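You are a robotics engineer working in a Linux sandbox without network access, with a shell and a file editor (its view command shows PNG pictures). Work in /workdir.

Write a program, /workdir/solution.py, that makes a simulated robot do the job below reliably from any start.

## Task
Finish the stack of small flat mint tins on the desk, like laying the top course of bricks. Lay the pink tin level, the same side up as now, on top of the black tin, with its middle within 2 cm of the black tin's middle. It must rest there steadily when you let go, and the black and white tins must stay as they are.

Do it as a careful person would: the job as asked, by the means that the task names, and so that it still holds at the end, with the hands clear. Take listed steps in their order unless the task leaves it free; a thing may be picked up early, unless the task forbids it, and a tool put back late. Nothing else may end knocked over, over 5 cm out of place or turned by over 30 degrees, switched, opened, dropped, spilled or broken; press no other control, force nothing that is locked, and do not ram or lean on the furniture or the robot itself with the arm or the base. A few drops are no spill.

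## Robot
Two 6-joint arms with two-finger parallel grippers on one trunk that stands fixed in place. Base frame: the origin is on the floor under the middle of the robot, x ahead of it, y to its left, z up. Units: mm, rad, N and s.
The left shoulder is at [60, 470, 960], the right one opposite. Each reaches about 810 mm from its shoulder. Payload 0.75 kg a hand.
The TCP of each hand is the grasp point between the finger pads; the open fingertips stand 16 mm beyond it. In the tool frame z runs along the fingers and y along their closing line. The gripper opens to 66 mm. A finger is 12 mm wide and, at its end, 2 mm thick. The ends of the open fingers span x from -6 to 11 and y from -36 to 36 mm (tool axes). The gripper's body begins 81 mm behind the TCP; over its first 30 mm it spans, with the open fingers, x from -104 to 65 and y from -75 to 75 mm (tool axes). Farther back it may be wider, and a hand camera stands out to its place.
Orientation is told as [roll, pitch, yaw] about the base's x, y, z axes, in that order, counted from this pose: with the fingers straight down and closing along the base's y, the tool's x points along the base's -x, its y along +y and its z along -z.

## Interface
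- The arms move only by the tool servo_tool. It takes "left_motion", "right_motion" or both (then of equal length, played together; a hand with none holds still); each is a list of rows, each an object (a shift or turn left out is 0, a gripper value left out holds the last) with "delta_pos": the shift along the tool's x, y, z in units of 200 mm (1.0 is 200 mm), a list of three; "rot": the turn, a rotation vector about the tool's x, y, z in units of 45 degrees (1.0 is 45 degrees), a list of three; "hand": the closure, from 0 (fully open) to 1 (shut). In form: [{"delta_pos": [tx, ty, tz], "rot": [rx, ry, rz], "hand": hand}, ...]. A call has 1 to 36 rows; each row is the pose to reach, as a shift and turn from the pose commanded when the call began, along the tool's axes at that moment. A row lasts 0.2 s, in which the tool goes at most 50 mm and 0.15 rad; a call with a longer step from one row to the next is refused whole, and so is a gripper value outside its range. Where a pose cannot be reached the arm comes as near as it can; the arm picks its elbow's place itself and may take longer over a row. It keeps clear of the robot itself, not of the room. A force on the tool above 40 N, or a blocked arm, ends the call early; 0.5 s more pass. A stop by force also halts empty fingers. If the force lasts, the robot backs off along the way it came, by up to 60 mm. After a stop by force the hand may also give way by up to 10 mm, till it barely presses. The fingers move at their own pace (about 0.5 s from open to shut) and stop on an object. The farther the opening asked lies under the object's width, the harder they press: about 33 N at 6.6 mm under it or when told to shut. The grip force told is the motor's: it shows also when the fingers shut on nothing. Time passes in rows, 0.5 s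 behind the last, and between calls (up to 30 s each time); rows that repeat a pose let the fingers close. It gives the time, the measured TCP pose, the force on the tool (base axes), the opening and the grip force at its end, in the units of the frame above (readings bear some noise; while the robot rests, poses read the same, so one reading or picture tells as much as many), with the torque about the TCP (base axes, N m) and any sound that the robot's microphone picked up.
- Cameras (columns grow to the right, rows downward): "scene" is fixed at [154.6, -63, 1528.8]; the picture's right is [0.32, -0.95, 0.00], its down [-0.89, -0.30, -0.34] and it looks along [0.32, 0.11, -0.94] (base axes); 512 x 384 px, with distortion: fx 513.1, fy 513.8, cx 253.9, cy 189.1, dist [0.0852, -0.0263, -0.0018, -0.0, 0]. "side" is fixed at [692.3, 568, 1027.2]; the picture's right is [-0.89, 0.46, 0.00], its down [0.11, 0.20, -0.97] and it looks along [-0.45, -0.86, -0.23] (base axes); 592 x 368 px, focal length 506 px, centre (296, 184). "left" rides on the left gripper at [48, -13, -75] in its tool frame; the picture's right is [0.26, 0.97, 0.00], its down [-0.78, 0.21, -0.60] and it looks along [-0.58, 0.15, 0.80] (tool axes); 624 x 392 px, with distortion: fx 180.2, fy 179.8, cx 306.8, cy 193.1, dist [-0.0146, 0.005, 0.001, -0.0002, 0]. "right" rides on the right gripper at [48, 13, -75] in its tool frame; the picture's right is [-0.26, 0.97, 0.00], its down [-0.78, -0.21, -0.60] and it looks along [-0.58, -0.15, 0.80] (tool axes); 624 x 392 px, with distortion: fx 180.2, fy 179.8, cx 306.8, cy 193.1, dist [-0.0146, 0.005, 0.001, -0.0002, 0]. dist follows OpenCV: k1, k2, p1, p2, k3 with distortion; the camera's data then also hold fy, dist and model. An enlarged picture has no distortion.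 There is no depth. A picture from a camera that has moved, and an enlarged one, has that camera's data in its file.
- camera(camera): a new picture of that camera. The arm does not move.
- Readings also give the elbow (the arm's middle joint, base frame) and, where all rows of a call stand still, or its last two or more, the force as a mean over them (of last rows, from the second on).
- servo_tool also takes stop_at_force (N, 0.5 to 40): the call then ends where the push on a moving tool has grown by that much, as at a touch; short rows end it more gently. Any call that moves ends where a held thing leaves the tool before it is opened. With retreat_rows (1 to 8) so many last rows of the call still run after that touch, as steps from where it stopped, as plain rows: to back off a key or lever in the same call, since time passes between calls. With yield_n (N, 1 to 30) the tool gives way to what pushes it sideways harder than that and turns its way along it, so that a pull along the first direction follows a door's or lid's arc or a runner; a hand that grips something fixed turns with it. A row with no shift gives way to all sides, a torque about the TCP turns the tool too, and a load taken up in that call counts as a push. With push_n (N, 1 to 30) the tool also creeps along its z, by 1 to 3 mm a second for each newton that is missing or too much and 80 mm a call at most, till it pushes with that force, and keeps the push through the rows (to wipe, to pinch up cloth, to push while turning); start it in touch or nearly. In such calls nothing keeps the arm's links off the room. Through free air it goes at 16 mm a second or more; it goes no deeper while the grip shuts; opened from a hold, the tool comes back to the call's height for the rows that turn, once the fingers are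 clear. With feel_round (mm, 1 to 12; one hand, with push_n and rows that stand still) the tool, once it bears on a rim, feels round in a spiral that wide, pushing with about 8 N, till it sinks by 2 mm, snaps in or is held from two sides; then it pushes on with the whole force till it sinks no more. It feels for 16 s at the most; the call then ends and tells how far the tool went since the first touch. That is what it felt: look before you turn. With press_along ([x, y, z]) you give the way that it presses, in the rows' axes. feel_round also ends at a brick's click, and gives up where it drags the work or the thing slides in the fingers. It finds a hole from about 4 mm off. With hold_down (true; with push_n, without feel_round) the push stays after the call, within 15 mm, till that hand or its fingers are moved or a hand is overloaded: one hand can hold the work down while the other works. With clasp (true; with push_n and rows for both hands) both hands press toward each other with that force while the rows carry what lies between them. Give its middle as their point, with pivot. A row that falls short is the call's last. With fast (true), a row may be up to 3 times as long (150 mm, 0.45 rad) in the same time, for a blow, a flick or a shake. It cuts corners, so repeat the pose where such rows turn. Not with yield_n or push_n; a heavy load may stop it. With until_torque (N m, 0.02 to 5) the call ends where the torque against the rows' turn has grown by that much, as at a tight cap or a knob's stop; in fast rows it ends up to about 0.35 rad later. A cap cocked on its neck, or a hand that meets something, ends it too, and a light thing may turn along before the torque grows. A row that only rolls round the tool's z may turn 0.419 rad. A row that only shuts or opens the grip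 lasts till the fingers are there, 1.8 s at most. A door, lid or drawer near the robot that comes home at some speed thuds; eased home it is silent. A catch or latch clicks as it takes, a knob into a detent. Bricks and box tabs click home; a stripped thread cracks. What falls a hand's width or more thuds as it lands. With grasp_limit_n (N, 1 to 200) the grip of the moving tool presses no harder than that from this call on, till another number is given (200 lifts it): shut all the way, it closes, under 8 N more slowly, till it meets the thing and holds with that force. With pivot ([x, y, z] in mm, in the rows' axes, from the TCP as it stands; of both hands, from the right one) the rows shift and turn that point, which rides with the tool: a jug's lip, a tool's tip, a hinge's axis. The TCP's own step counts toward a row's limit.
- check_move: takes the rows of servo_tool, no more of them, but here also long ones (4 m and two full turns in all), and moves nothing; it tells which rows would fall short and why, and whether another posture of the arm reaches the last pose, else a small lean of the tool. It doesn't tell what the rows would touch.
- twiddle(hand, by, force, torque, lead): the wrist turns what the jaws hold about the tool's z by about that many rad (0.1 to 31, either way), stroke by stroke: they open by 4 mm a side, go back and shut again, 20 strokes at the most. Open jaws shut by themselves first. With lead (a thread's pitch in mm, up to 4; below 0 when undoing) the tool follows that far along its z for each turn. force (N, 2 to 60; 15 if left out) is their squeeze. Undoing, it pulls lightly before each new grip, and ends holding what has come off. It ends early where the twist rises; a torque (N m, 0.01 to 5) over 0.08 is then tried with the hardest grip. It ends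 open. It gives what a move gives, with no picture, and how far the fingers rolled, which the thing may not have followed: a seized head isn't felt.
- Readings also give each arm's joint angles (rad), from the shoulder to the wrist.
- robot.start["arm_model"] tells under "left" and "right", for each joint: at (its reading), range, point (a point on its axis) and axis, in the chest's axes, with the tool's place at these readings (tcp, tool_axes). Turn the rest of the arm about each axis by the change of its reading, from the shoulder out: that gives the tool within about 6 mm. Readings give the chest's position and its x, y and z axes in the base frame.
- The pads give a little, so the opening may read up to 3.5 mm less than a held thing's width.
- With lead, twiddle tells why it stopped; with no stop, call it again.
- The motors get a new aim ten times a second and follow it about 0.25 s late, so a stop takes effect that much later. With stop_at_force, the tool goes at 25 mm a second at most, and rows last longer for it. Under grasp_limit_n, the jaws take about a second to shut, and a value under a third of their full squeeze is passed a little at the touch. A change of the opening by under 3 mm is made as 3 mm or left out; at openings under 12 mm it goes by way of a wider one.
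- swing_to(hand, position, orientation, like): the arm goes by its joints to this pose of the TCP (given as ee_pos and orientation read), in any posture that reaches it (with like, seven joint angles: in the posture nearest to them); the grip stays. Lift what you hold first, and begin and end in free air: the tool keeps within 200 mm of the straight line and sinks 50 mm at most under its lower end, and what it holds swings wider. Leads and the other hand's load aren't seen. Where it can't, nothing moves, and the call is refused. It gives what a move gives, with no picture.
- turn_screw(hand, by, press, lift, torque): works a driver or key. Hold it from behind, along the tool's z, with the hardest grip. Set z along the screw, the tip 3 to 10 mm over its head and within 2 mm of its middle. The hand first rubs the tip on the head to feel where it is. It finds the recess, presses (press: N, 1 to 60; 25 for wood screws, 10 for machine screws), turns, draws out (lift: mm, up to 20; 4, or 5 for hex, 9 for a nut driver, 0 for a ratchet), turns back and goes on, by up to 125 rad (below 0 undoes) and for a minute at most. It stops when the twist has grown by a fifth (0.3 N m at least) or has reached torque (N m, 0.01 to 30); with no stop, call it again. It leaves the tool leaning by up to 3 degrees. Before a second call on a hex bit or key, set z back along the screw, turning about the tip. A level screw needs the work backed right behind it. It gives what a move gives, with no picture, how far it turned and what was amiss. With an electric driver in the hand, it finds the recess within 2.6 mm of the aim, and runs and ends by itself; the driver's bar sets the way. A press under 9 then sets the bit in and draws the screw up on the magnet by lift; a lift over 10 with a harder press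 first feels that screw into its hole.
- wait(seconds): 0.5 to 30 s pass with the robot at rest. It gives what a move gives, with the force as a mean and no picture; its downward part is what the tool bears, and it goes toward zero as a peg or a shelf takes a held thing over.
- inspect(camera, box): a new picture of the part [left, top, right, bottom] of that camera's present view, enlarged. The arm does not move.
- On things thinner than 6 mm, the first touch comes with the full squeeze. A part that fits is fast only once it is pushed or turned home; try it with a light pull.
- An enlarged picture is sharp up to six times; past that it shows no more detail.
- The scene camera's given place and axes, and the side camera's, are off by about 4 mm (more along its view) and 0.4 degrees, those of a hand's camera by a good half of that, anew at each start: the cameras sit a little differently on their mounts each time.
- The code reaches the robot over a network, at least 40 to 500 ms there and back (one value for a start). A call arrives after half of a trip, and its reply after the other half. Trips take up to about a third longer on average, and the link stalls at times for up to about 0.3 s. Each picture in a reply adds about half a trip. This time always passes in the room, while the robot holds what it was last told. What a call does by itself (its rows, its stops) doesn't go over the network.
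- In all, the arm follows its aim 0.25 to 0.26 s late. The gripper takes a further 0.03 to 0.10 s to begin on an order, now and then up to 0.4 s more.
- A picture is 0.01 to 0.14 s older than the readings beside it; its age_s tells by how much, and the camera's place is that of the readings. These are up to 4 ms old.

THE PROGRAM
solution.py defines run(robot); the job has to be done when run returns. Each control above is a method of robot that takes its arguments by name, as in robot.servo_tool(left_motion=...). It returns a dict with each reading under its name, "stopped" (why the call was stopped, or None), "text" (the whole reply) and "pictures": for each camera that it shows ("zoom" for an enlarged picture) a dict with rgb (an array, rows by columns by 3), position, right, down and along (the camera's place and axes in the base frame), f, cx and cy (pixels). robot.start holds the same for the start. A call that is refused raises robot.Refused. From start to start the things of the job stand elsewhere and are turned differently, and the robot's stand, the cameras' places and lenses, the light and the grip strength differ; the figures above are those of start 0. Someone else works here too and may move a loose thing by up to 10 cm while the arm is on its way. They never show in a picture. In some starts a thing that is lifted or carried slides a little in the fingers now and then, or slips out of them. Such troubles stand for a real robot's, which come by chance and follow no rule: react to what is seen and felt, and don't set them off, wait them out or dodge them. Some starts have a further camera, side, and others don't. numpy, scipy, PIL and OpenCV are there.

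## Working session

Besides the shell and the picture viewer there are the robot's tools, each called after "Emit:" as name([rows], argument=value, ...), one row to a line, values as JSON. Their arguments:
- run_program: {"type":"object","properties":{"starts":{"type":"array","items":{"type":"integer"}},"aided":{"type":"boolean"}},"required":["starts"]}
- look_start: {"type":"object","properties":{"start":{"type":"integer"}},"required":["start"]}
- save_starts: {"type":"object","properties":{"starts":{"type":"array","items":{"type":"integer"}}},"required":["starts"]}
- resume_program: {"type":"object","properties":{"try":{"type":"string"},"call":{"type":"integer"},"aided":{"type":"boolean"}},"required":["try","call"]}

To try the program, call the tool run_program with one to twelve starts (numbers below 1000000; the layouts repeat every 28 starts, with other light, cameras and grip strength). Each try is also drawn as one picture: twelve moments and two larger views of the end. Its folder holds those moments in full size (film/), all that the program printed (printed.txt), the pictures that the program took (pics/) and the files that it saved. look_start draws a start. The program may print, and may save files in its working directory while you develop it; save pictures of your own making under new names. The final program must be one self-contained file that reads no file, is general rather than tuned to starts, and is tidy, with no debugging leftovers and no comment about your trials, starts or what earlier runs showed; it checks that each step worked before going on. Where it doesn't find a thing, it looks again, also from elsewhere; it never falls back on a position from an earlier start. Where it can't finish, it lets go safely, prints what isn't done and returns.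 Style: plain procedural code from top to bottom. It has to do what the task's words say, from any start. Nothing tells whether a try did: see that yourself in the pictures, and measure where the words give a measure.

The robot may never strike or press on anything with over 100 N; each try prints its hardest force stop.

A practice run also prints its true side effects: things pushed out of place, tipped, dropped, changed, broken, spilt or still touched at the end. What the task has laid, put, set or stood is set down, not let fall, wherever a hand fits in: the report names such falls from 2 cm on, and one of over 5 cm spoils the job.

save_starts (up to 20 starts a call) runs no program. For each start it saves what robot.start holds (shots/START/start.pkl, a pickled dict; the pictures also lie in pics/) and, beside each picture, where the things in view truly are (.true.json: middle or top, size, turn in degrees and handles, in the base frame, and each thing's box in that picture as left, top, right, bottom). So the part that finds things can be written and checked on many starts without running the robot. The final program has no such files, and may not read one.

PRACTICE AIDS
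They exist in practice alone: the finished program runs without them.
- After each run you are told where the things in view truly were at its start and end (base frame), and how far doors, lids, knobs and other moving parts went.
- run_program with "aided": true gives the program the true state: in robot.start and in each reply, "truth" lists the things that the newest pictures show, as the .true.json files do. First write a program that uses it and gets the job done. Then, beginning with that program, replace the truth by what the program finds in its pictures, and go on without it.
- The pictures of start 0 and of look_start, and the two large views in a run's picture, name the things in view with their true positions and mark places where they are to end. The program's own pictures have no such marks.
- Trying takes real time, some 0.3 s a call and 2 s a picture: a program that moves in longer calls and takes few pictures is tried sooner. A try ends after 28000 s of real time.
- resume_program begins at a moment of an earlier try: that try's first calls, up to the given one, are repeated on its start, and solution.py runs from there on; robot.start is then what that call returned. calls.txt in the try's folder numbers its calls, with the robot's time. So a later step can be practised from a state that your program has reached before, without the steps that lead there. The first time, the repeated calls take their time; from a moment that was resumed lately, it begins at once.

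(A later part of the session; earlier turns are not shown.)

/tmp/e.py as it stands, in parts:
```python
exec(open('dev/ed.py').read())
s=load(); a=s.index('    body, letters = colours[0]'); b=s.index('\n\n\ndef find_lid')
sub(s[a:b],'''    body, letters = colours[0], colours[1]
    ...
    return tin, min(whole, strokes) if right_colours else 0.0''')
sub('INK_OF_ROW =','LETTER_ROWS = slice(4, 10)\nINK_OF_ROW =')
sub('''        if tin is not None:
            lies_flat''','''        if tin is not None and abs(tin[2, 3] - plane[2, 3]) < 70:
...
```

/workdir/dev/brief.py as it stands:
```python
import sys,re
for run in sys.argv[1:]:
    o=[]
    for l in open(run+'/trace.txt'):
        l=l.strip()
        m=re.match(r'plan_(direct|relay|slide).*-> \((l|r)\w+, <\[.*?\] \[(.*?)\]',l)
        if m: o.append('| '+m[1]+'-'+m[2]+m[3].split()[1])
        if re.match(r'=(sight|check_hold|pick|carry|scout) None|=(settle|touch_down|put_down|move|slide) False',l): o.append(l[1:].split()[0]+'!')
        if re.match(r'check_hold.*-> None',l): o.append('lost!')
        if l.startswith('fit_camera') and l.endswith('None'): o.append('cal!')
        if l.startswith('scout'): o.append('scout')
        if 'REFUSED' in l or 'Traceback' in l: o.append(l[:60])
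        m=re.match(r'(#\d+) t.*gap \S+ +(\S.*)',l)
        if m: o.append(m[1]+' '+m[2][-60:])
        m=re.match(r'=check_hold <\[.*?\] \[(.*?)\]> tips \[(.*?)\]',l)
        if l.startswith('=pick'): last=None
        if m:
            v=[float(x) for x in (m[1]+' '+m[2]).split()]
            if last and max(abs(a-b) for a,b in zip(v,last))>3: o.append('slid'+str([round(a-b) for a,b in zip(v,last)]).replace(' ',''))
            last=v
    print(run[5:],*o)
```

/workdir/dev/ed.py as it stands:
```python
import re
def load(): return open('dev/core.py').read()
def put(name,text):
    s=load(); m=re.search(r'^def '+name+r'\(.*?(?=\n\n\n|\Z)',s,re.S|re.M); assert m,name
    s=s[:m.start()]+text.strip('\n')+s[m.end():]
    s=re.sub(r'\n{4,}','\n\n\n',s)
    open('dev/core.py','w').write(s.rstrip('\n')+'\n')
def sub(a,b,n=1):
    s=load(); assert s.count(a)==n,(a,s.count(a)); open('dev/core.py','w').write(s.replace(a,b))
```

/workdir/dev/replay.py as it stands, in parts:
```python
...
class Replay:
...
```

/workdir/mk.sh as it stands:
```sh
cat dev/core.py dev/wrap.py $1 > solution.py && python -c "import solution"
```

Emit:
run_program(starts=[4,6,7,9,10,13,14,15,17,18,19,20], aided=true)

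```text
start 4: the program ran to its end; ended at 9 s after 4 calls; force stops 0; side effects: none; picture: runs/008_start4/film.png
truly, at the start (base frame, mm): mint tin middle [485.0, 129.0, 732.0], turned 180.0 degrees; mint tin middle [480.0, -90.0, 746.0], turned 180.0 degrees; mint tin middle [480.0, -90.0, 732.0], turned 180.0 degrees; computer mouse middle [680.0, 250.0, 746.0], turned -160.0 degrees; portable speaker volume dial middle [640.0, -19.0, 796.0], turned to 0.0 degrees (shut 0.0, open 180.0); mouse mat middle [690.0, 220.0, 726.0], turned -176.0 degrees; portable speaker middle [680.0, -15.0, 754.0], turned -175.0 degrees; portable speaker power button middle [740.0, -10.0, 786.0], slid to -0.0 (shut 0.0, open 2.0); laptop lid middle [736.0, 510.0, 859.0], turned to -0.0 degrees (shut 0.0, open 115.0); laptop middle [737.0, 510.0, 848.0], turned -90.0 degrees; laptop stand middle [729.0, 510.0, 789.0], turned -90.0 degrees; bottle cap middle [490.0, 650.0, 876.0], turned 180.0 degrees
truly, at the end (base frame, mm): mint tin middle [485.0, 129.0, 732.0], turned 180.0 degrees; mint tin middle [480.0, -90.0, 746.0], turned 180.0 degrees; bottle cap middle [490.0, 650.0, 876.0], turned 180.0 degrees; hair clip jaw middle [401.0, 610.0, 732.0], turned to -0.0 degrees (shut 0.0, open 30.0); hair clip middle [400.0, 610.0, 728.0], turned -150.0 degrees; drinking bottle middle [490.0, 650.0, 806.0], turned 180.0 degrees; takeaway cup middle [410.0, 770.0, 805.0], turned 180.0 degrees
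truly, parts that move: portable speaker volume dial turns from 0 (shut) to 180 (open) degrees: 0 at the start, 0 to 0 on the way, 0 at the end; portable speaker power button slides from 0 (shut) to 2 (open) mm: -0 at the start, -0 to -0 on the way, -0 at the end; laptop lid turns from 0 (shut) to 115 (open) degrees: -0 at the start, -0 to -0 on the way, -0 at the end; hair clip jaw turns from 0 (shut) to 30 (open) degrees: -0 at the start, -0 to -0 on the way, -0 at the end
le "solution.py", line 291, in find_lid
    tin, match = fit_lid(view, kind, start, True)
                 ~~~~~~~^^^^^^^^^^^^^^^^^^^^^^^^^
  File "solution.py", line 909, in g
    try: r = f(*a, **k)
             ~^^^^^^^^^
  File "solution.py", line 282, in fit_lid
    first, second = (np.diff(image.reshape(PRINT.shape)[LETTER_ROWS]).ravel()
    ^^^^^^^^^^^^^
  File "solution.py", line 282, in <genexpr>
    first, second = (np.diff(image.reshape(PRINT.shape)[LETTER_ROWS]).ravel()
                                                        ^^^^^^^^^^^
NameError: name 'LETTER_ROWS' is not defined

start 6: the program ran to its end; ended at 9 s after 4 calls; force stops 0; side effects: none; picture: runs/008_start6/film.png
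truly, at the start (base frame, mm): mint tin middle [441.0, -20.0, 732.0], turned -180.0 degrees; mint tin middle [530.0, -90.0, 746.0], turned -180.0 degrees; mint tin middle [530.0, -90.0, 732.0], turned -180.0 degrees; portable speaker volume dial middle [690.0, -18.0, 796.0], turned to 0.0 degrees (shut 0.0, open 180.0)
truly, at the end (base frame, mm): mint tin middle [441.0, -20.0, 732.0], turned -180.0 degrees; mint tin middle [530.0, -90.0, 746.0], turned -180.0 degrees; bottle cap middle [540.0, 650.0, 876.0], turned 180.0 degrees; hair clip jaw middle [451.0, 610.0, 732.0], turned to -0.0 degrees (shut 0.0, open 30.0); hair clip middle [450.0, 610.0, 728.0], turned -150.0 degrees; drinking bottle middle [540.0, 650.0, 806.0], turned 180.0 degrees; cup lid middle [460.0, 770.0, 894.0], turned 180.0 degrees
truly, parts that move: portable speaker volume dial turns from 0 (shut) to 180 (open) degrees: 0 at the start, 0 to 0 on the way, 0 at the end; hair clip jaw turns from 0 (shut) to 30 (open) degrees: -0 at the start, -0 to -0 on the way, -0 at the end
le "solution.py", line 291, in find_lid
    tin, match = fit_lid(view, kind, start, True)
                 ~~~~~~~^^^^^^^^^^^^^^^^^^^^^^^^^
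  File "solution.py", line 909, in g
    try: r = f(*a, **k)
             ~^^^^^^^^^
  File "solution.py", line 282, in fit_lid
    first, second = (np.diff(image.reshape(PRINT.shape)[LETTER_ROWS]).ravel()
    ^^^^^^^^^^^^^
  File "solution.py", line 282, in <genexpr>
    first, second = (np.diff(image.reshape(PRINT.shape)[LETTER_ROWS]).ravel()
                                                        ^^^^^^^^^^^
NameError: name 'LETTER_ROWS' is not defined

start 7: the program ran to its end; ended at 8 s after 4 calls; force stops 0; side effects: none; picture: runs/008_start7/film.png
truly, at the start (base frame, mm): mint tin middle [546.0, 137.0, 732.0], turned 180.0 degrees; mint tin middle [530.0, -90.0, 746.0], turned 180.0 degrees; mint tin middle [530.0, -90.0, 732.0], turned 180.0 degrees; portable speaker volume dial middle [690.0, -19.0, 796.0], turned to 0.0 degrees (shut 0.0, open 180.0); computer mouse middle [730.0, 250.0, 746.0], turned -160.0 degrees; mouse mat middle [740.0, 220.0, 726.0], turned -176.0 degrees; portable speaker middle [730.0, -15.0, 754.0], turned -175.0 degrees
truly, at the end (base frame, mm): mint tin middle [546.0, 137.0, 732.0], turned 180.0 degrees; mint tin middle [530.0, -90.0, 746.0], turned 180.0 degrees; hair clip jaw middle [451.0, 610.0, 732.0], turned to -0.0 degrees (shut 0.0, open 30.0); hair clip middle [450.0, 610.0, 728.0], turned -150.0 degrees; drinking bottle middle [540.0, 650.0, 806.0], turned 180.0 degrees; cup lid middle [460.0, 770.0, 894.0], turned 180.0 degrees
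truly, parts that move: portable speaker volume dial turns from 0 (shut) to 180 (open) degrees: 0 at the start, 0 to 0 on the way, 0 at the end; hair clip jaw turns from 0 (shut) to 30 (open) degrees: -0 at the start, -0 to -0 on the way, -0 at the end
le "solution.py", line 291, in find_lid
    tin, match = fit_lid(view, kind, start, True)
                 ~~~~~~~^^^^^^^^^^^^^^^^^^^^^^^^^
  File "solution.py", line 909, in g
    try: r = f(*a, **k)
             ~^^^^^^^^^
  File "solution.py", line 282, in fit_lid
    first, second = (np.diff(image.reshape(PRINT.shape)[LETTER_ROWS]).ravel()
    ^^^^^^^^^^^^^
  File "solution.py", line 282, in <genexpr>
    first, second = (np.diff(image.reshape(PRINT.shape)[LETTER_ROWS]).ravel()
                                                        ^^^^^^^^^^^
NameError: name 'LETTER_ROWS' is not defined

start 9: the program ran to its end; ended at 8 s after 4 calls; force stops 0; side effects: none; picture: runs/008_start9/film.png
truly, at the start (base frame, mm): mint tin middle [500.0, 193.0, 732.0], turned -180.0 degrees; mint tin middle [480.0, -90.0, 746.0], turned -180.0 degrees; mint tin middle [480.0, -90.0, 732.0], turned -180.0 degrees; portable speaker volume dial middle [640.0, -18.0, 796.0], turned to 0.0 degrees (shut 0.0, open 180.0); computer mouse middle [680.0, 250.0, 746.0], turned -160.0 degrees; mouse mat middle [690.0, 220.0, 726.0], turned -176.0 degrees; portable speaker middle [680.0, -15.0, 754.0], turned -175.0 degrees; bottle cap middle [490.0, 650.0, 876.0], turned 180.0 degrees; hair clip jaw middle [401.0, 610.0, 732.0], turned to -0.0 degrees (shut 0.0, open 30.0); hair clip middle [400.0, 610.0, 728.0], turned -150.0 degrees; laptop lid middle [736.0, 510.0, 859.0], turned to -0.0 degrees (shut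 0.0, open 115.0); drinking bottle middle [490.0, 650.0, 806.0], turned 180.0 degrees; laptop middle [737.0, 510.0, 848.0], turned -90.0 degrees; portable speaker power button middle [740.0, -10.0, 786.0], slid to -0.0 (shut 0.0, open 2.0); laptop stand middle [729.0, 510.0, 789.0], turned -90.0 degrees
truly, at the end (base frame, mm): mint tin middle [500.0, 193.0, 732.0], turned -180.0 degrees; mint tin middle [480.0, -90.0, 746.0], turned -180.0 degrees; bottle cap middle [490.0, 650.0, 876.0], turned 180.0 degrees; hair clip jaw middle [401.0, 610.0, 732.0], turned to -0.0 degrees (shut 0.0, open 30.0); hair clip middle [400.0, 610.0, 728.0], turned -150.0 degrees; drinking bottle middle [490.0, 650.0, 806.0], turned 180.0 degrees; cup lid middle [410.0, 770.0, 894.0], turned 180.0 degrees; takeaway cup middle [410.0, 770.0, 805.0], turned 180.0 degrees; mint tin middle [480.0, -90.0, 732.0], turned -180.0 degrees
truly, parts that move: portable speaker volume dial turns from 0 (shut) to 180 (open) degrees: 0 at the start, 0 to 0 on the way, 0 at the end; hair clip jaw turns from 0 (shut) to 30 (open) degrees: -0 at the start, -0 to -0 on the way, -0 at the end; laptop lid turns from 0 (shut) to 115 (open) degrees: -0 at the start, -0 to -0 on the way, -0 at the end; portable speaker power button slides from 0 (shut) to 2 (open) mm: -0 at the start, -0 to -0 on the way, -0 at the end
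le "solution.py", line 291, in find_lid
    tin, match = fit_lid(view, kind, start, True)
                 ~~~~~~~^^^^^^^^^^^^^^^^^^^^^^^^^
  File "solution.py", line 909, in g
    try: r = f(*a, **k)
             ~^^^^^^^^^
  File "solution.py", line 282, in fit_lid
    first, second = (np.diff(image.reshape(PRINT.shape)[LETTER_ROWS]).ravel()
    ^^^^^^^^^^^^^
  File "solution.py", line 282, in <genexpr>
    first, second = (np.diff(image.reshape(PRINT.shape)[LETTER_ROWS]).ravel()
                                                        ^^^^^^^^^^^
NameError: name 'LETTER_ROWS' is not defined

start 10: the program ran to its end; ended at 9 s after 4 calls; force stops 0; side effects: none; picture: runs/008_start10/film.png
truly, at the start (base frame, mm): mint tin middle [405.0, 39.0, 732.0], turned 180.0 degrees; mint tin middle [480.0, -90.0, 746.0], turned 180.0 degrees; mint tin middle [480.0, -90.0, 732.0], turned 180.0 degrees; portable speaker volume dial middle [640.0, -19.0, 796.0], turned to 0.0 degrees (shut 0.0, open 180.0); computer mouse middle [680.0, 250.0, 746.0], turned -160.0 degrees; portable speaker middle [680.0, -15.0, 754.0], turned -175.0 degrees; mouse mat middle [690.0, 220.0, 726.0], turned -176.0 degrees; portable speaker power button middle [740.0, -10.0, 786.0], slid to -0.0 (shut 0.0, open 2.0)
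truly, at the end (base frame, mm): mint tin middle [405.0, 39.0, 732.0], turned 180.0 degrees; mint tin middle [480.0, -90.0, 746.0], turned 180.0 degrees; bottle cap middle [490.0, 650.0, 876.0], turned 180.0 degrees; hair clip jaw middle [401.0, 610.0, 732.0], turned to -0.0 degrees (shut 0.0, open 30.0); hair clip middle [400.0, 610.0, 728.0], turned -150.0 degrees; drinking bottle middle [490.0, 650.0, 806.0], turned 180.0 degrees; cup lid middle [410.0, 770.0, 894.0], turned 180.0 degrees; takeaway cup middle [410.0, 770.0, 805.0], turned 180.0 degrees
truly, parts that move: portable speaker volume dial turns from 0 (shut) to 180 (open) degrees: 0 at the start, 0 to 0 on the way, 0 at the end; portable speaker power button slides from 0 (shut) to 2 (open) mm: -0 at the start, -0 to -0 on the way, -0 at the end; hair clip jaw turns from 0 (shut) to 30 (open) degrees: -0 at the start, -0 to -0 on the way, -0 at the end
le "solution.py", line 291, in find_lid
    tin, match = fit_lid(view, kind, start, True)
                 ~~~~~~~^^^^^^^^^^^^^^^^^^^^^^^^^
  File "solution.py", line 909, in g
    try: r = f(*a, **k)
             ~^^^^^^^^^
  File "solution.py", line 282, in fit_lid
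    first, second = (np.diff(image.reshape(PRINT.shape)[LETTER_ROWS]).ravel()
    ^^^^^^^^^^^^^
  File "solution.py", line 282, in <genexpr>
    first, second = (np.diff(image.reshape(PRINT.shape)[LETTER_ROWS]).ravel()
                                                        ^^^^^^^^^^^
NameError: name 'LETTER_ROWS' is not defined

start 13: the program ran to its end; ended at 9 s after 4 calls; force stops 0; side effects: none; picture: runs/008_start13/film.png
truly, at the start (base frame, mm): mint tin middle [509.0, 199.0, 732.0], turned -180.0 degrees; mint tin middle [530.0, -90.0, 746.0], turned -180.0 degrees; mint tin middle [530.0, -90.0, 732.0], turned -180.0 degrees; portable speaker volume dial middle [690.0, -18.0, 796.0], turned to 0.0 degrees (shut 0.0, open 180.0); computer mouse middle [730.0, 250.0, 746.0], turned -160.0 degrees; mouse mat middle [740.0, 220.0, 726.0], turned -176.0 degrees; portable speaker middle [730.0, -15.0, 754.0], turned -175.0 degrees; bottle cap middle [540.0, 650.0, 876.0], turned 180.0 degrees; hair clip jaw middle [451.0, 610.0, 732.0], turned to -0.0 degrees (shut 0.0, open 30.0); hair clip middle [450.0, 610.0, 728.0], turned -150.0 degrees; portable speaker power button middle [790.0, -10.0, 786.0], slid to -0.0 (shut 0.0, open 2.0); drinking bottle middle [540.0, 650.0, 806.0], turned 180.0 degrees; laptop lid middle [786.0, 510.0, 859.0], turned to -0.0 degrees (shut 0.0, open 115.0); laptop middle [787.0, 510.0, 848.0], turned -90.0 degrees; laptop stand middle [779.0, 510.0, 789.0], turned -90.0 degrees
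truly, at the end (base frame, mm): mint tin middle [509.0, 199.0, 732.0], turned -180.0 degrees; mint tin middle [530.0, -90.0, 746.0], turned -180.0 degrees; bottle cap middle [540.0, 650.0, 876.0], turned 180.0 degrees; hair clip jaw middle [451.0, 610.0, 732.0], turned to -0.0 degrees (shut 0.0, open 30.0); hair clip middle [450.0, 610.0, 728.0], turned -150.0 degrees; drinking bottle middle [540.0, 650.0, 806.0], turned 180.0 degrees; cup lid middle [460.0, 770.0, 894.0], turned 180.0 degrees
truly, parts that move: portable speaker volume dial turns from 0 (shut) to 180 (open) degrees: 0 at the start, 0 to 0 on the way, 0 at the end; hair clip jaw turns from 0 (shut) to 30 (open) degrees: -0 at the start, -0 to -0 on the way, -0 at the end; portable speaker power button slides from 0 (shut) to 2 (open) mm: -0 at the start, -0 to -0 on the way, -0 at the end; laptop lid turns from 0 (shut) to 115 (open) degrees: -0 at the start, -0 to -0 on the way, -0 at the end
le "solution.py", line 291, in find_lid
    tin, match = fit_lid(view, kind, start, True)
                 ~~~~~~~^^^^^^^^^^^^^^^^^^^^^^^^^
  File "solution.py", line 909, in g
    try: r = f(*a, **k)
             ~^^^^^^^^^
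  File "solution.py", line 282, in fit_lid
    first, second = (np.diff(image.reshape(PRINT.shape)[LETTER_ROWS]).ravel()
    ^^^^^^^^^^^^^
  File "solution.py", line 282, in <genexpr>
    first, second = (np.diff(image.reshape(PRINT.shape)[LETTER_ROWS]).ravel()
                                                        ^^^^^^^^^^^
NameError: name 'LETTER_ROWS' is not defined

start 14: the program ran to its end; ended at 8 s after 4 calls; force stops 0; side effects: none; picture: runs/008_start14/film.png
truly, at the start (base frame, mm): mint tin middle [477.0, 34.0, 732.0], turned 180.0 degrees; mint tin middle [530.0, -90.0, 746.0], turned 180.0 degrees; mint tin middle [530.0, -90.0, 732.0], turned 180.0 degrees; portable speaker volume dial middle [690.0, -19.0, 796.0], turned to 0.0 degrees (shut 0.0, open 180.0)
truly, at the end (base frame, mm): mint tin middle [477.0, 34.0, 732.0], turned 180.0 degrees; mint tin middle [530.0, -90.0, 746.0], turned 180.0 degrees; bottle cap middle [540.0, 650.0, 876.0], turned 180.0 degrees; hair clip jaw middle [451.0, 610.0, 732.0], turned to -0.0 degrees (shut 0.0, open 30.0); cup lid middle [460.0, 770.0, 894.0], turned 180.0 degrees
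truly, parts that move: portable speaker volume dial turns from 0 (shut) to 180 (open) degrees: 0 at the start, 0 to 0 on the way, 0 at the end; hair clip jaw turns from 0 (shut) to 30 (open) degrees: -0 at the start, -0 to -0 on the way, -0 at the end
le "solution.py", line 291, in find_lid
    tin, match = fit_lid(view, kind, start, True)
                 ~~~~~~~^^^^^^^^^^^^^^^^^^^^^^^^^
  File "solution.py", line 909, in g
    try: r = f(*a, **k)
             ~^^^^^^^^^
  File "solution.py", line 282, in fit_lid
    first, second = (np.diff(image.reshape(PRINT.shape)[LETTER_ROWS]).ravel()
    ^^^^^^^^^^^^^
  File "solution.py", line 282, in <genexpr>
    first, second = (np.diff(image.reshape(PRINT.shape)[LETTER_ROWS]).ravel()
                                                        ^^^^^^^^^^^
NameError: name 'LETTER_ROWS' is not defined

start 15: the program ran to its end; ended at 8 s after 4 calls; force stops 0; side effects: none; picture: runs/008_start15/film.png
truly, at the start (base frame, mm): mint tin middle [537.0, 143.0, 732.0], turned -180.0 degrees; mint tin middle [530.0, -90.0, 746.0], turned -180.0 degrees; mint tin middle [530.0, -90.0, 732.0], turned -180.0 degrees; portable speaker volume dial middle [690.0, -18.0, 796.0], turned to 0.0 degrees (shut 0.0, open 180.0); computer mouse middle [730.0, 250.0, 746.0], turned -160.0 degrees; mouse mat middle [740.0, 220.0, 726.0], turned -176.0 degrees; portable speaker middle [730.0, -15.0, 754.0], turned -175.0 degrees
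truly, at the end (base frame, mm): mint tin middle [537.0, 143.0, 732.0], turned -180.0 degrees; mint tin middle [530.0, -90.0, 746.0], turned -180.0 degrees; hair clip jaw middle [451.0, 610.0, 732.0], turned to -0.0 degrees (shut 0.0, open 30.0); hair clip middle [450.0, 610.0, 728.0], turned -150.0 degrees; drinking bottle middle [540.0, 650.0, 806.0], turned 180.0 degrees; cup lid middle [460.0, 770.0, 894.0], turned 180.0 degrees
truly, parts that move: portable speaker volume dial turns from 0 (shut) to 180 (open) degrees: 0 at the start, 0 to 0 on the way, 0 at the end; hair clip jaw turns from 0 (shut) to 30 (open) degrees: -0 at the start, -0 to -0 on the way, -0 at the end
le "solution.py", line 291, in find_lid
    tin, match = fit_lid(view, kind, start, True)
                 ~~~~~~~^^^^^^^^^^^^^^^^^^^^^^^^^
  File "solution.py", line 909, in g
    try: r = f(*a, **k)
             ~^^^^^^^^^
  File "solution.py", line 282, in fit_lid
    first, second = (np.diff(image.reshape(PRINT.shape)[LETTER_ROWS]).ravel()
    ^^^^^^^^^^^^^
  File "solution.py", line 282, in <genexpr>
    first, second = (np.diff(image.reshape(PRINT.shape)[LETTER_ROWS]).ravel()
                                                        ^^^^^^^^^^^
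NameError: name 'LETTER_ROWS' is not defined

start 17: the program ran to its end; ended at 8 s after 4 calls; force stops 0; side effects: none; picture: runs/008_start17/film.png
truly, at the start (base frame, mm): mint tin middle [550.0, 112.0, 732.0], turned -180.0 degrees; mint tin middle [530.0, -90.0, 746.0], turned -180.0 degrees; mint tin middle [530.0, -90.0, 732.0], turned -180.0 degrees; portable speaker volume dial middle [690.0, -18.0, 796.0], turned to 0.0 degrees (shut 0.0, open 180.0); computer mouse middle [730.0, 250.0, 746.0], turned -160.0 degrees; portable speaker middle [730.0, -15.0, 754.0], turned -175.0 degrees; mouse mat middle [740.0, 220.0, 726.0], turned -176.0 degrees
truly, at the end (base frame, mm): mint tin middle [550.0, 112.0, 732.0], turned -180.0 degrees; mint tin middle [530.0, -90.0, 746.0], turned -180.0 degrees; hair clip jaw middle [451.0, 610.0, 732.0], turned to -0.0 degrees (shut 0.0, open 30.0); hair clip middle [450.0, 610.0, 728.0], turned -150.0 degrees; drinking bottle middle [540.0, 650.0, 806.0], turned 180.0 degrees; cup lid middle [460.0, 770.0, 894.0], turned 180.0 degrees; takeaway cup middle [460.0, 770.0, 805.0], turned 180.0 degrees
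truly, parts that move: portable speaker volume dial turns from 0 (shut) to 180 (open) degrees: 0 at the start, 0 to 0 on the way, 0 at the end; hair clip jaw turns from 0 (shut) to 30 (open) degrees: -0 at the start, -0 to -0 on the way, -0 at the end
le "solution.py", line 291, in find_lid
    tin, match = fit_lid(view, kind, start, True)
                 ~~~~~~~^^^^^^^^^^^^^^^^^^^^^^^^^
  File "solution.py", line 909, in g
    try: r = f(*a, **k)
             ~^^^^^^^^^
  File "solution.py", line 282, in fit_lid
    first, second = (np.diff(image.reshape(PRINT.shape)[LETTER_ROWS]).ravel()
    ^^^^^^^^^^^^^
  File "solution.py", line 282, in <genexpr>
    first, second = (np.diff(image.reshape(PRINT.shape)[LETTER_ROWS]).ravel()
                                                        ^^^^^^^^^^^
NameError: name 'LETTER_ROWS' is not defined

start 18: the program ran to its end; ended at 10 s after 4 calls; force stops 0; side effects: none; picture: runs/008_start18/film.png
truly, at the start (base frame, mm): mint tin middle [422.0, 169.0, 732.0], turned 180.0 degrees; mint tin middle [480.0, -90.0, 746.0], turned 180.0 degrees; mint tin middle [480.0, -90.0, 732.0], turned 180.0 degrees; portable speaker volume dial middle [640.0, -19.0, 796.0], turned to 0.0 degrees (shut 0.0, open 180.0); portable speaker middle [680.0, -15.0, 754.0], turned -175.0 degrees; computer mouse middle [680.0, 250.0, 746.0], turned -160.0 degrees; portable speaker power button middle [740.0, -10.0, 786.0], slid to -0.0 (shut 0.0, open 2.0); mouse mat middle [690.0, 220.0, 726.0], turned -176.0 degrees; bottle cap middle [490.0, 650.0, 876.0], turned 180.0 degrees; laptop lid middle [736.0, 510.0, 859.0], turned to -0.0 degrees (shut 0.0, open 115.0)
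truly, at the end (base frame, mm): mint tin middle [422.0, 169.0, 732.0], turned 180.0 degrees; mint tin middle [480.0, -90.0, 746.0], turned 180.0 degrees; bottle cap middle [490.0, 650.0, 876.0], turned 180.0 degrees; hair clip jaw middle [401.0, 610.0, 732.0], turned to -0.0 degrees (shut 0.0, open 30.0); hair clip middle [400.0, 610.0, 728.0], turned -150.0 degrees; drinking bottle middle [490.0, 650.0, 806.0], turned 180.0 degrees; cup lid middle [410.0, 770.0, 894.0], turned 180.0 degrees; takeaway cup middle [410.0, 770.0, 805.0], turned 180.0 degrees
truly, parts that move: portable speaker volume dial turns from 0 (shut) to 180 (open) degrees: 0 at the start, 0 to 0 on the way, 0 at the end; portable speaker power button slides from 0 (shut) to 2 (open) mm: -0 at the start, -0 to -0 on the way, -0 at the end; laptop lid turns from 0 (shut) to 115 (open) degrees: -0 at the start, -0 to -0 on the way, -0 at the end; hair clip jaw turns from 0 (shut) to 30 (open) degrees: -0 at the start, -0 to -0 on the way, -0 at the end
le "solution.py", line 291, in find_lid
    tin, match = fit_lid(view, kind, start, True)
                 ~~~~~~~^^^^^^^^^^^^^^^^^^^^^^^^^
  File "solution.py", line 909, in g
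    try: r = f(*a, **k)
             ~^^^^^^^^^
  File "solution.py", line 282, in fit_lid
    first, second = (np.diff(image.reshape(PRINT.shape)[LETTER_ROWS]).ravel()
    ^^^^^^^^^^^^^
  File "solution.py", line 282, in <genexpr>
    first, second = (np.diff(image.reshape(PRINT.shape)[LETTER_ROWS]).ravel()
                                                        ^^^^^^^^^^^
NameError: name 'LETTER_ROWS' is not defined

start 19: the program ran to its end; ended at 9 s after 4 calls; force stops 0; side effects: none; picture: runs/008_start19/film.png
truly, at the start (base frame, mm): mint tin middle [472.0, 108.0, 732.0], turned 180.0 degrees; mint tin middle [530.0, -90.0, 746.0], turned 180.0 degrees; mint tin middle [530.0, -90.0, 732.0], turned 180.0 degrees; computer mouse middle [730.0, 250.0, 746.0], turned -160.0 degrees; mouse mat middle [740.0, 220.0, 726.0], turned -176.0 degrees; portable speaker volume dial middle [690.0, -19.0, 796.0], turned to 0.0 degrees (shut 0.0, open 180.0); bottle cap middle [540.0, 650.0, 876.0], turned 180.0 degrees; hair clip jaw middle [451.0, 610.0, 732.0], turned to -0.0 degrees (shut 0.0, open 30.0); hair clip middle [450.0, 610.0, 728.0], turned -150.0 degrees; portable speaker middle [730.0, -15.0, 754.0], turned -175.0 degrees; laptop lid middle [786.0, 510.0, 859.0], turned to -0.0 degrees (shut 0.0, open 115.0); drinking bottle middle [540.0, 650.0, 806.0], turned 180.0 degrees; laptop middle [787.0, 510.0, 848.0], turned -90.0 degrees; laptop stand middle [779.0, 510.0, 789.0], turned -90.0 degrees
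truly, at the end (base frame, mm): mint tin middle [472.0, 108.0, 732.0], turned 180.0 degrees; mint tin middle [530.0, -90.0, 746.0], turned 180.0 degrees; bottle cap middle [540.0, 650.0, 876.0], turned 180.0 degrees; hair clip jaw middle [451.0, 610.0, 732.0], turned to -0.0 degrees (shut 0.0, open 30.0); hair clip middle [450.0, 610.0, 728.0], turned -150.0 degrees; drinking bottle middle [540.0, 650.0, 806.0], turned 180.0 degrees; cup lid middle [460.0, 770.0, 894.0], turned 180.0 degrees; takeaway cup middle [460.0, 770.0, 805.0], turned 180.0 degrees
truly, parts that move: portable speaker volume dial turns from 0 (shut) to 180 (open) degrees: 0 at the start, 0 to 0 on the way, 0 at the end; hair clip jaw turns from 0 (shut) to 30 (open) degrees: -0 at the start, -0 to -0 on the way, -0 at the end; laptop lid turns from 0 (shut) to 115 (open) degrees: -0 at the start, -0 to -0 on the way, -0 at the end
le "solution.py", line 291, in find_lid
    tin, match = fit_lid(view, kind, start, True)
                 ~~~~~~~^^^^^^^^^^^^^^^^^^^^^^^^^
  File "solution.py", line 909, in g
    try: r = f(*a, **k)
             ~^^^^^^^^^
  File "solution.py", line 282, in fit_lid
    first, second = (np.diff(image.reshape(PRINT.shape)[LETTER_ROWS]).ravel()
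    ^^^^^^^^^^^^^
  File "solution.py", line 282, in <genexpr>
    first, second = (np.diff(image.reshape(PRINT.shape)[LETTER_ROWS]).ravel()
                                                        ^^^^^^^^^^^
NameError: name 'LETTER_ROWS' is not defined

start 20: the program ran to its end; ended at 9 s after 4 calls; force stops 0; side effects: none; picture: runs/008_start20/film.png
truly, at the start (base frame, mm): mint tin middle [507.0, 188.0, 732.0], turned -180.0 degrees; mint tin middle [480.0, -90.0, 746.0], turned -180.0 degrees; mint tin middle [480.0, -90.0, 732.0], turned -180.0 degrees; portable speaker volume dial middle [640.0, -18.0, 796.0], turned to 0.0 degrees (shut 0.0, open 180.0); computer mouse middle [680.0, 250.0, 746.0], turned -160.0 degrees; mouse mat middle [690.0, 220.0, 726.0], turned -176.0 degrees; portable speaker middle [680.0, -15.0, 754.0], turned -175.0 degrees
truly, at the end (base frame, mm): mint tin middle [507.0, 188.0, 732.0], turned -180.0 degrees; mint tin middle [480.0, -90.0, 746.0], turned -180.0 degrees; bottle cap middle [490.0, 650.0, 876.0], turned 180.0 degrees; hair clip jaw middle [401.0, 610.0, 732.0], turned to -0.0 degrees (shut 0.0, open 30.0); hair clip middle [400.0, 610.0, 728.0], turned -150.0 degrees; drinking bottle middle [490.0, 650.0, 806.0], turned 180.0 degrees; cup lid middle [410.0, 770.0, 894.0], turned 180.0 degrees; takeaway cup middle [410.0, 770.0, 805.0], turned 180.0 degrees
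truly, parts that move: portable speaker volume dial turns from 0 (shut) to 180 (open) degrees: 0 at the start, 0 to 0 on the way, 0 at the end; hair clip jaw turns from 0 (shut) to 30 (open) degrees: -0 at the start, -0 to -0 on the way, -0 at the end
le "solution.py", line 291, in find_lid
    tin, match = fit_lid(view, kind, start, True)
                 ~~~~~~~^^^^^^^^^^^^^^^^^^^^^^^^^
  File "solution.py", line 909, in g
    try: r = f(*a, **k)
             ~^^^^^^^^^
  File "solution.py", line 282, in fit_lid
    first, second = (np.diff(image.reshape(PRINT.shape)[LETTER_ROWS]).ravel()
    ^^^^^^^^^^^^^
  File "solution.py", line 282, in <genexpr>
    first, second = (np.diff(image.reshape(PRINT.shape)[LETTER_ROWS]).ravel()
                                                        ^^^^^^^^^^^
NameError: name 'LETTER_ROWS' is not defined
```

```bash
cd /workdir && python dev/brief.py runs/008_*
```

```text
008_start10 Traceback (most recent call last):
008_start13 Traceback (most recent call last):
008_start14 Traceback (most recent call last):
008_start15 Traceback (most recent call last):
008_start17 Traceback (most recent call last):
008_start18 Traceback (most recent call last):
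008_start19 Traceback (most recent call last):
008_start20 Traceback (most recent call last):
008_start4 Traceback (most recent call last):
008_start6 Traceback (most recent call last):
008_start7 Traceback (most recent call last):
008_start9 Traceback (most recent call last):
```

```bash
cd /workdir && rm -rf runs/008_* && python - <<'E'
s=open('/tmp/e.py').read()
a=s.index("s=load(); a="); b=s.index("sub('INK_OF_ROW =")
s=s[:a]+s[b:]
s=s.replace("sub('INK_OF_ROW =','LETTER_ROWS = slice(4, 10)\\nINK_OF_ROW =')","sub('INK_OF_ROW = np','LETTER_ROWS = slice(4, 10)\\nINK_OF_ROW = np')")
s+="\nsub('((500, 200), (480, 60), (620, 260))','((520, 180), (450, 50), (550, 280))')\nsub('USUAL_DESK_HEIGHT + 170','USUAL_DESK_HEIGHT + 210')\n"
exec(s)
E
sh mk.sh; python -m pyflakes dev/core.py 2>&1 | head; python - <<'E'
exec(open('dev/replay.py').read().split("if __name__")[0])
G={}; exec(open('dev/core.py').read(),G)
G['run'](Replay(pickle.load(open('runs/007_start57/log.pkl','rb'))))
E
```

```text
python3.13: No module named pyflakesTraceback (most recent call last):
  File "<stdin>", line 3, in <module>
  File "<string>", line 894, in run
  File "<string>", line 633, in survey
  File "<string>", line 599, in locate
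  File "<string>", line 211, in enlarge
  File "<string>", line 7, in call
AssertionError: (60, 'inspect')
```

Emit:
run_program(starts=[6,7,10,14,15,17,20,22], aided=true)

```text
start 6: the program ran to its end; ended at 69 s after 43 calls; force stops 0; side effects: none; picture: runs/009_start6/film.png
truly, at the start (base frame, mm): mint tin middle [441.0, -20.0, 732.0], turned -180.0 degrees; mint tin middle [530.0, -90.0, 746.0], turned -180.0 degrees; mint tin middle [530.0, -90.0, 732.0], turned -180.0 degrees; portable speaker volume dial middle [690.0, -18.0, 796.0], turned to 0.0 degrees (shut 0.0, open 180.0)
truly, at the end (base frame, mm): mint tin middle [532.0, -89.0, 760.0], turned -180.0 degrees; mint tin middle [530.0, -90.0, 746.0], turned 180.0 degrees; bottle cap middle [540.0, 650.0, 876.0], turned 180.0 degrees; hair clip jaw middle [451.0, 610.0, 732.0], turned to -0.0 degrees (shut 0.0, open 30.0); hair clip middle [450.0, 610.0, 728.0], turned -150.0 degrees; drinking bottle middle [540.0, 650.0, 806.0], turned 180.0 degrees; cup lid middle [460.0, 770.0, 894.0], turned 180.0 degrees
truly, parts that move: portable speaker volume dial turns from 0 (shut) to 180 (open) degrees: 0 at the start, 0 to 0 on the way, 0 at the end; hair clip jaw turns from 0 (shut) to 30 (open) degrees: -0 at the start, -0 to -0 on the way, -0 at the end; portable speaker power button slides from 0 (shut) to 2 (open) mm: -0 at the start, -0 to -0 on the way, -0 at the end
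Done: the pink tin lies on the black tin.

start 7: the program ran to its end; ended at 143 s after 86 calls; force stops 0; side effects: none; picture: runs/009_start7/film.png
truly, at the start (base frame, mm): mint tin middle [546.0, 137.0, 732.0], turned 180.0 degrees; mint tin middle [530.0, -90.0, 746.0], turned 180.0 degrees; mint tin middle [530.0, -90.0, 732.0], turned 180.0 degrees; portable speaker volume dial middle [690.0, -19.0, 796.0], turned to 0.0 degrees (shut 0.0, open 180.0); computer mouse middle [730.0, 250.0, 746.0], turned -160.0 degrees; mouse mat middle [740.0, 220.0, 726.0], turned -176.0 degrees; portable speaker middle [730.0, -15.0, 754.0], turned -175.0 degrees
truly, at the end (base frame, mm): mint tin middle [533.0, -91.0, 760.0], turned -180.0 degrees; mint tin middle [536.0, -90.0, 746.0], turned 180.0 degrees; hair clip jaw middle [451.0, 610.0, 732.0], turned to -0.0 degrees (shut 0.0, open 30.0); hair clip middle [450.0, 610.0, 728.0], turned -150.0 degrees; drinking bottle middle [540.0, 650.0, 806.0], turned 180.0 degrees; cup lid middle [460.0, 770.0, 894.0], turned 180.0 degrees
truly, parts that move: portable speaker volume dial turns from 0 (shut) to 180 (open) degrees: 0 at the start, 0 to 0 on the way, 0 at the end; hair clip jaw turns from 0 (shut) to 30 (open) degrees: -0 at the start, -0 to -0 on the way, -0 at the end; portable speaker power button slides from 0 (shut) to 2 (open) mm: -0 at the start, -0 to -0 on the way, -0 at the end; laptop lid turns from 0 (shut) to 115 (open) degrees: -0 at the start, -0 to -0 on the way, -0 at the end
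Done: the pink tin lies on the black tin.

start 10: the program ran to its end; ended at 73 s after 45 calls; force stops 0; side effects: none; picture: runs/009_start10/film.png
truly, at the start (base frame, mm): mint tin middle [405.0, 39.0, 732.0], turned 180.0 degrees; mint tin middle [480.0, -90.0, 746.0], turned 180.0 degrees; mint tin middle [480.0, -90.0, 732.0], turned 180.0 degrees; portable speaker volume dial middle [640.0, -19.0, 796.0], turned to 0.0 degrees (shut 0.0, open 180.0); computer mouse middle [680.0, 250.0, 746.0], turned -160.0 degrees; portable speaker middle [680.0, -15.0, 754.0], turned -175.0 degrees; mouse mat middle [690.0, 220.0, 726.0], turned -176.0 degrees; portable speaker power button middle [740.0, -10.0, 786.0], slid to -0.0 (shut 0.0, open 2.0)
truly, at the end (base frame, mm): mint tin middle [479.0, -88.0, 760.0], turned 179.0 degrees; mint tin middle [480.0, -89.0, 746.0], turned 180.0 degrees; bottle cap middle [490.0, 650.0, 876.0], turned 180.0 degrees; hair clip jaw middle [401.0, 610.0, 732.0], turned to -0.0 degrees (shut 0.0, open 30.0); hair clip middle [400.0, 610.0, 728.0], turned -150.0 degrees; drinking bottle middle [490.0, 650.0, 806.0], turned 180.0 degrees; cup lid middle [410.0, 770.0, 894.0], turned 180.0 degrees; takeaway cup middle [410.0, 770.0, 805.0], turned 180.0 degrees; mint tin middle [480.0, -90.0, 732.0], turned 180.0 degrees
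truly, parts that move: portable speaker volume dial turns from 0 (shut) to 180 (open) degrees: 0 at the start, 0 to 0 on the way, 0 at the end; portable speaker power button slides from 0 (shut) to 2 (open) mm: -0 at the start, -0 to -0 on the way, -0 at the end; hair clip jaw turns from 0 (shut) to 30 (open) degrees: -0 at the start, -0 to -0 on the way, -0 at the end
Done: the pink tin lies on the black tin.

start 14: the program ran to its end; ended at 108 s after 63 calls; force stops 0; side effects: none; picture: runs/009_start14/film.png
truly, at the start (base frame, mm): mint tin middle [477.0, 34.0, 732.0], turned 180.0 degrees; mint tin middle [530.0, -90.0, 746.0], turned 180.0 degrees; mint tin middle [530.0, -90.0, 732.0], turned 180.0 degrees; portable speaker volume dial middle [690.0, -19.0, 796.0], turned to 0.0 degrees (shut 0.0, open 180.0)
truly, at the end (base frame, mm): mint tin middle [536.0, -90.0, 760.0], turned 180.0 degrees; mint tin middle [531.0, -89.0, 746.0], turned 180.0 degrees; bottle cap middle [540.0, 650.0, 876.0], turned 180.0 degrees; hair clip jaw middle [451.0, 610.0, 732.0], turned to -0.0 degrees (shut 0.0, open 30.0); cup lid middle [460.0, 770.0, 894.0], turned 180.0 degrees
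truly, parts that move: portable speaker volume dial turns from 0 (shut) to 180 (open) degrees: 0 at the start, 0 to 0 on the way, 0 at the end; hair clip jaw turns from 0 (shut) to 30 (open) degrees: -0 at the start, -0 to -0 on the way, -0 at the end; portable speaker power button slides from 0 (shut) to 2 (open) mm: -0 at the start, -0 to -0 on the way, -0 at the end
Done: the pink tin lies on the black tin.

start 15: the program ran to its end; ended at 120 s after 76 calls; force stops 0; side effects: none; picture: runs/009_start15/film.png
truly, at the start (base frame, mm): mint tin middle [537.0, 143.0, 732.0], turned -180.0 degrees; mint tin middle [530.0, -90.0, 746.0], turned -180.0 degrees; mint tin middle [530.0, -90.0, 732.0], turned -180.0 degrees; portable speaker volume dial middle [690.0, -18.0, 796.0], turned to 0.0 degrees (shut 0.0, open 180.0); computer mouse middle [730.0, 250.0, 746.0], turned -160.0 degrees; mouse mat middle [740.0, 220.0, 726.0], turned -176.0 degrees; portable speaker middle [730.0, -15.0, 754.0], turned -175.0 degrees
truly, at the end (base frame, mm): mint tin middle [528.0, -89.0, 760.0], turned 179.0 degrees; mint tin middle [530.0, -89.0, 746.0], turned 180.0 degrees; hair clip jaw middle [451.0, 610.0, 732.0], turned to -0.0 degrees (shut 0.0, open 30.0); hair clip middle [450.0, 610.0, 728.0], turned -150.0 degrees; drinking bottle middle [540.0, 650.0, 806.0], turned 180.0 degrees; cup lid middle [460.0, 770.0, 894.0], turned 180.0 degrees
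truly, parts that move: portable speaker volume dial turns from 0 (shut) to 180 (open) degrees: 0 at the start, 0 to 0 on the way, 0 at the end; hair clip jaw turns from 0 (shut) to 30 (open) degrees: -0 at the start, -0 to -0 on the way, -0 at the end; portable speaker power button slides from 0 (shut) to 2 (open) mm: -0 at the start, -0 to -0 on the way, -0 at the end; laptop lid turns from 0 (shut) to 115 (open) degrees: -0 at the start, -0 to -0 on the way, -0 at the end
Done: the pink tin lies on the black tin.

start 17: the program ran to its end; ended at 120 s after 75 calls; force stops 0; side effects: none; picture: runs/009_start17/film.png
truly, at the start (base frame, mm): mint tin middle [550.0, 112.0, 732.0], turned -180.0 degrees; mint tin middle [530.0, -90.0, 746.0], turned -180.0 degrees; mint tin middle [530.0, -90.0, 732.0], turned -180.0 degrees; portable speaker volume dial middle [690.0, -18.0, 796.0], turned to 0.0 degrees (shut 0.0, open 180.0); computer mouse middle [730.0, 250.0, 746.0], turned -160.0 degrees; portable speaker middle [730.0, -15.0, 754.0], turned -175.0 degrees; mouse mat middle [740.0, 220.0, 726.0], turned -176.0 degrees
truly, at the end (base frame, mm): mint tin middle [531.0, -87.0, 760.0], turned -180.0 degrees; mint tin middle [530.0, -89.0, 746.0], turned -179.0 degrees; hair clip jaw middle [451.0, 610.0, 732.0], turned to -0.0 degrees (shut 0.0, open 30.0); hair clip middle [450.0, 610.0, 728.0], turned -150.0 degrees; drinking bottle middle [540.0, 650.0, 806.0], turned 180.0 degrees; cup lid middle [460.0, 770.0, 894.0], turned 180.0 degrees; takeaway cup middle [460.0, 770.0, 805.0], turned 180.0 degrees
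truly, parts that move: portable speaker volume dial turns from 0 (shut) to 180 (open) degrees: 0 at the start, 0 to 0 on the way, 0 at the end; hair clip jaw turns from 0 (shut) to 30 (open) degrees: -0 at the start, -0 to -0 on the way, -0 at the end; portable speaker power button slides from 0 (shut) to 2 (open) mm: -0 at the start, -0 to -0 on the way, -0 at the end
Done: the pink tin lies on the black tin.

start 20: the program ran to its end; ended at 164 s after 97 calls; force stops 0; side effects: none; picture: runs/009_start20/film.png
truly, at the start (base frame, mm): mint tin middle [507.0, 188.0, 732.0], turned -180.0 degrees; mint tin middle [480.0, -90.0, 746.0], turned -180.0 degrees; mint tin middle [480.0, -90.0, 732.0], turned -180.0 degrees; portable speaker volume dial middle [640.0, -18.0, 796.0], turned to 0.0 degrees (shut 0.0, open 180.0); computer mouse middle [680.0, 250.0, 746.0], turned -160.0 degrees; mouse mat middle [690.0, 220.0, 726.0], turned -176.0 degrees; portable speaker middle [680.0, -15.0, 754.0], turned -175.0 degrees
truly, at the end (base frame, mm): mint tin middle [482.0, -90.0, 760.0], turned 179.0 degrees; mint tin middle [480.0, -89.0, 746.0], turned 180.0 degrees; bottle cap middle [490.0, 650.0, 876.0], turned 180.0 degrees; hair clip jaw middle [401.0, 610.0, 732.0], turned to -0.0 degrees (shut 0.0, open 30.0); hair clip middle [400.0, 610.0, 728.0], turned -150.0 degrees; drinking bottle middle [490.0, 650.0, 806.0], turned 180.0 degrees; cup lid middle [410.0, 770.0, 894.0], turned 180.0 degrees; takeaway cup middle [410.0, 770.0, 805.0], turned 180.0 degrees; mint tin middle [480.0, -90.0, 732.0], turned 180.0 degrees
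truly, parts that move: portable speaker volume dial turns from 0 (shut) to 180 (open) degrees: 0 at the start, 0 to 0 on the way, 0 at the end; hair clip jaw turns from 0 (shut) to 30 (open) degrees: -0 at the start, -0 to -0 on the way, -0 at the end; portable speaker power button slides from 0 (shut) to 2 (open) mm: -0 at the start, -0 to -0 on the way, -0 at the end; laptop lid turns from 0 (shut) to 115 (open) degrees: -0 at the start, -0 to -0 on the way, -0 at the end
Done: the pink tin lies on the black tin.

start 22: the program ran to its end; ended at 98 s after 50 calls; force stops 0; side effects: none; picture: runs/009_start22/film.png
truly, at the start (base frame, mm): mint tin middle [410.0, 113.0, 732.0], turned 180.0 degrees; mint tin middle [530.0, -90.0, 746.0], turned 180.0 degrees; mint tin middle [530.0, -90.0, 732.0], turned 180.0 degrees; portable speaker volume dial middle [690.0, -19.0, 796.0], turned to 0.0 degrees (shut 0.0, open 180.0)
truly, at the end (base frame, mm): mint tin middle [530.0, -90.0, 760.0], turned -180.0 degrees; mint tin middle [530.0, -90.0, 746.0], turned -180.0 degrees; bottle cap middle [540.0, 650.0, 876.0], turned 180.0 degrees; drinking bottle middle [540.0, 650.0, 806.0], turned 180.0 degrees; cup lid middle [460.0, 770.0, 894.0], turned 180.0 degrees; takeaway cup middle [460.0, 770.0, 805.0], turned 180.0 degrees
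truly, parts that move: portable speaker volume dial turns from 0 (shut) to 180 (open) degrees: 0 at the start, 0 to 0 on the way, 0 at the end; portable speaker power button slides from 0 (shut) to 2 (open) mm: -0 at the start, -0 to -0 on the way, -0 at the end
Done: the pink tin lies on the black tin.
```

```bash
cd /workdir && python dev/brief.py runs/009_*
```

```text
009_start10 | direct-r25. cal!
009_start14 | direct-r30. #19 ng left the tool; the commanded pose is now the measured one move! settle! carry! | direct-r30.
009_start15 | relay-l25. | direct-r35. cal! cal! cal!
009_start17 | relay-l25. | direct-r35. cal!
009_start20 | relay-l15. #19 ng left the tool; the commanded pose is now the measured one move! settle! carry! | relay-l15. | direct-r25. cal! slid[0,-3,0,0,0,0]
009_start22 | direct-r35. cal! sight! pick! | direct-r35.
009_start6 | direct-r35. cal! cal! cal!
009_start7 | relay-l20. sight! pick! | relay-l20. | direct-r35. cal!
```

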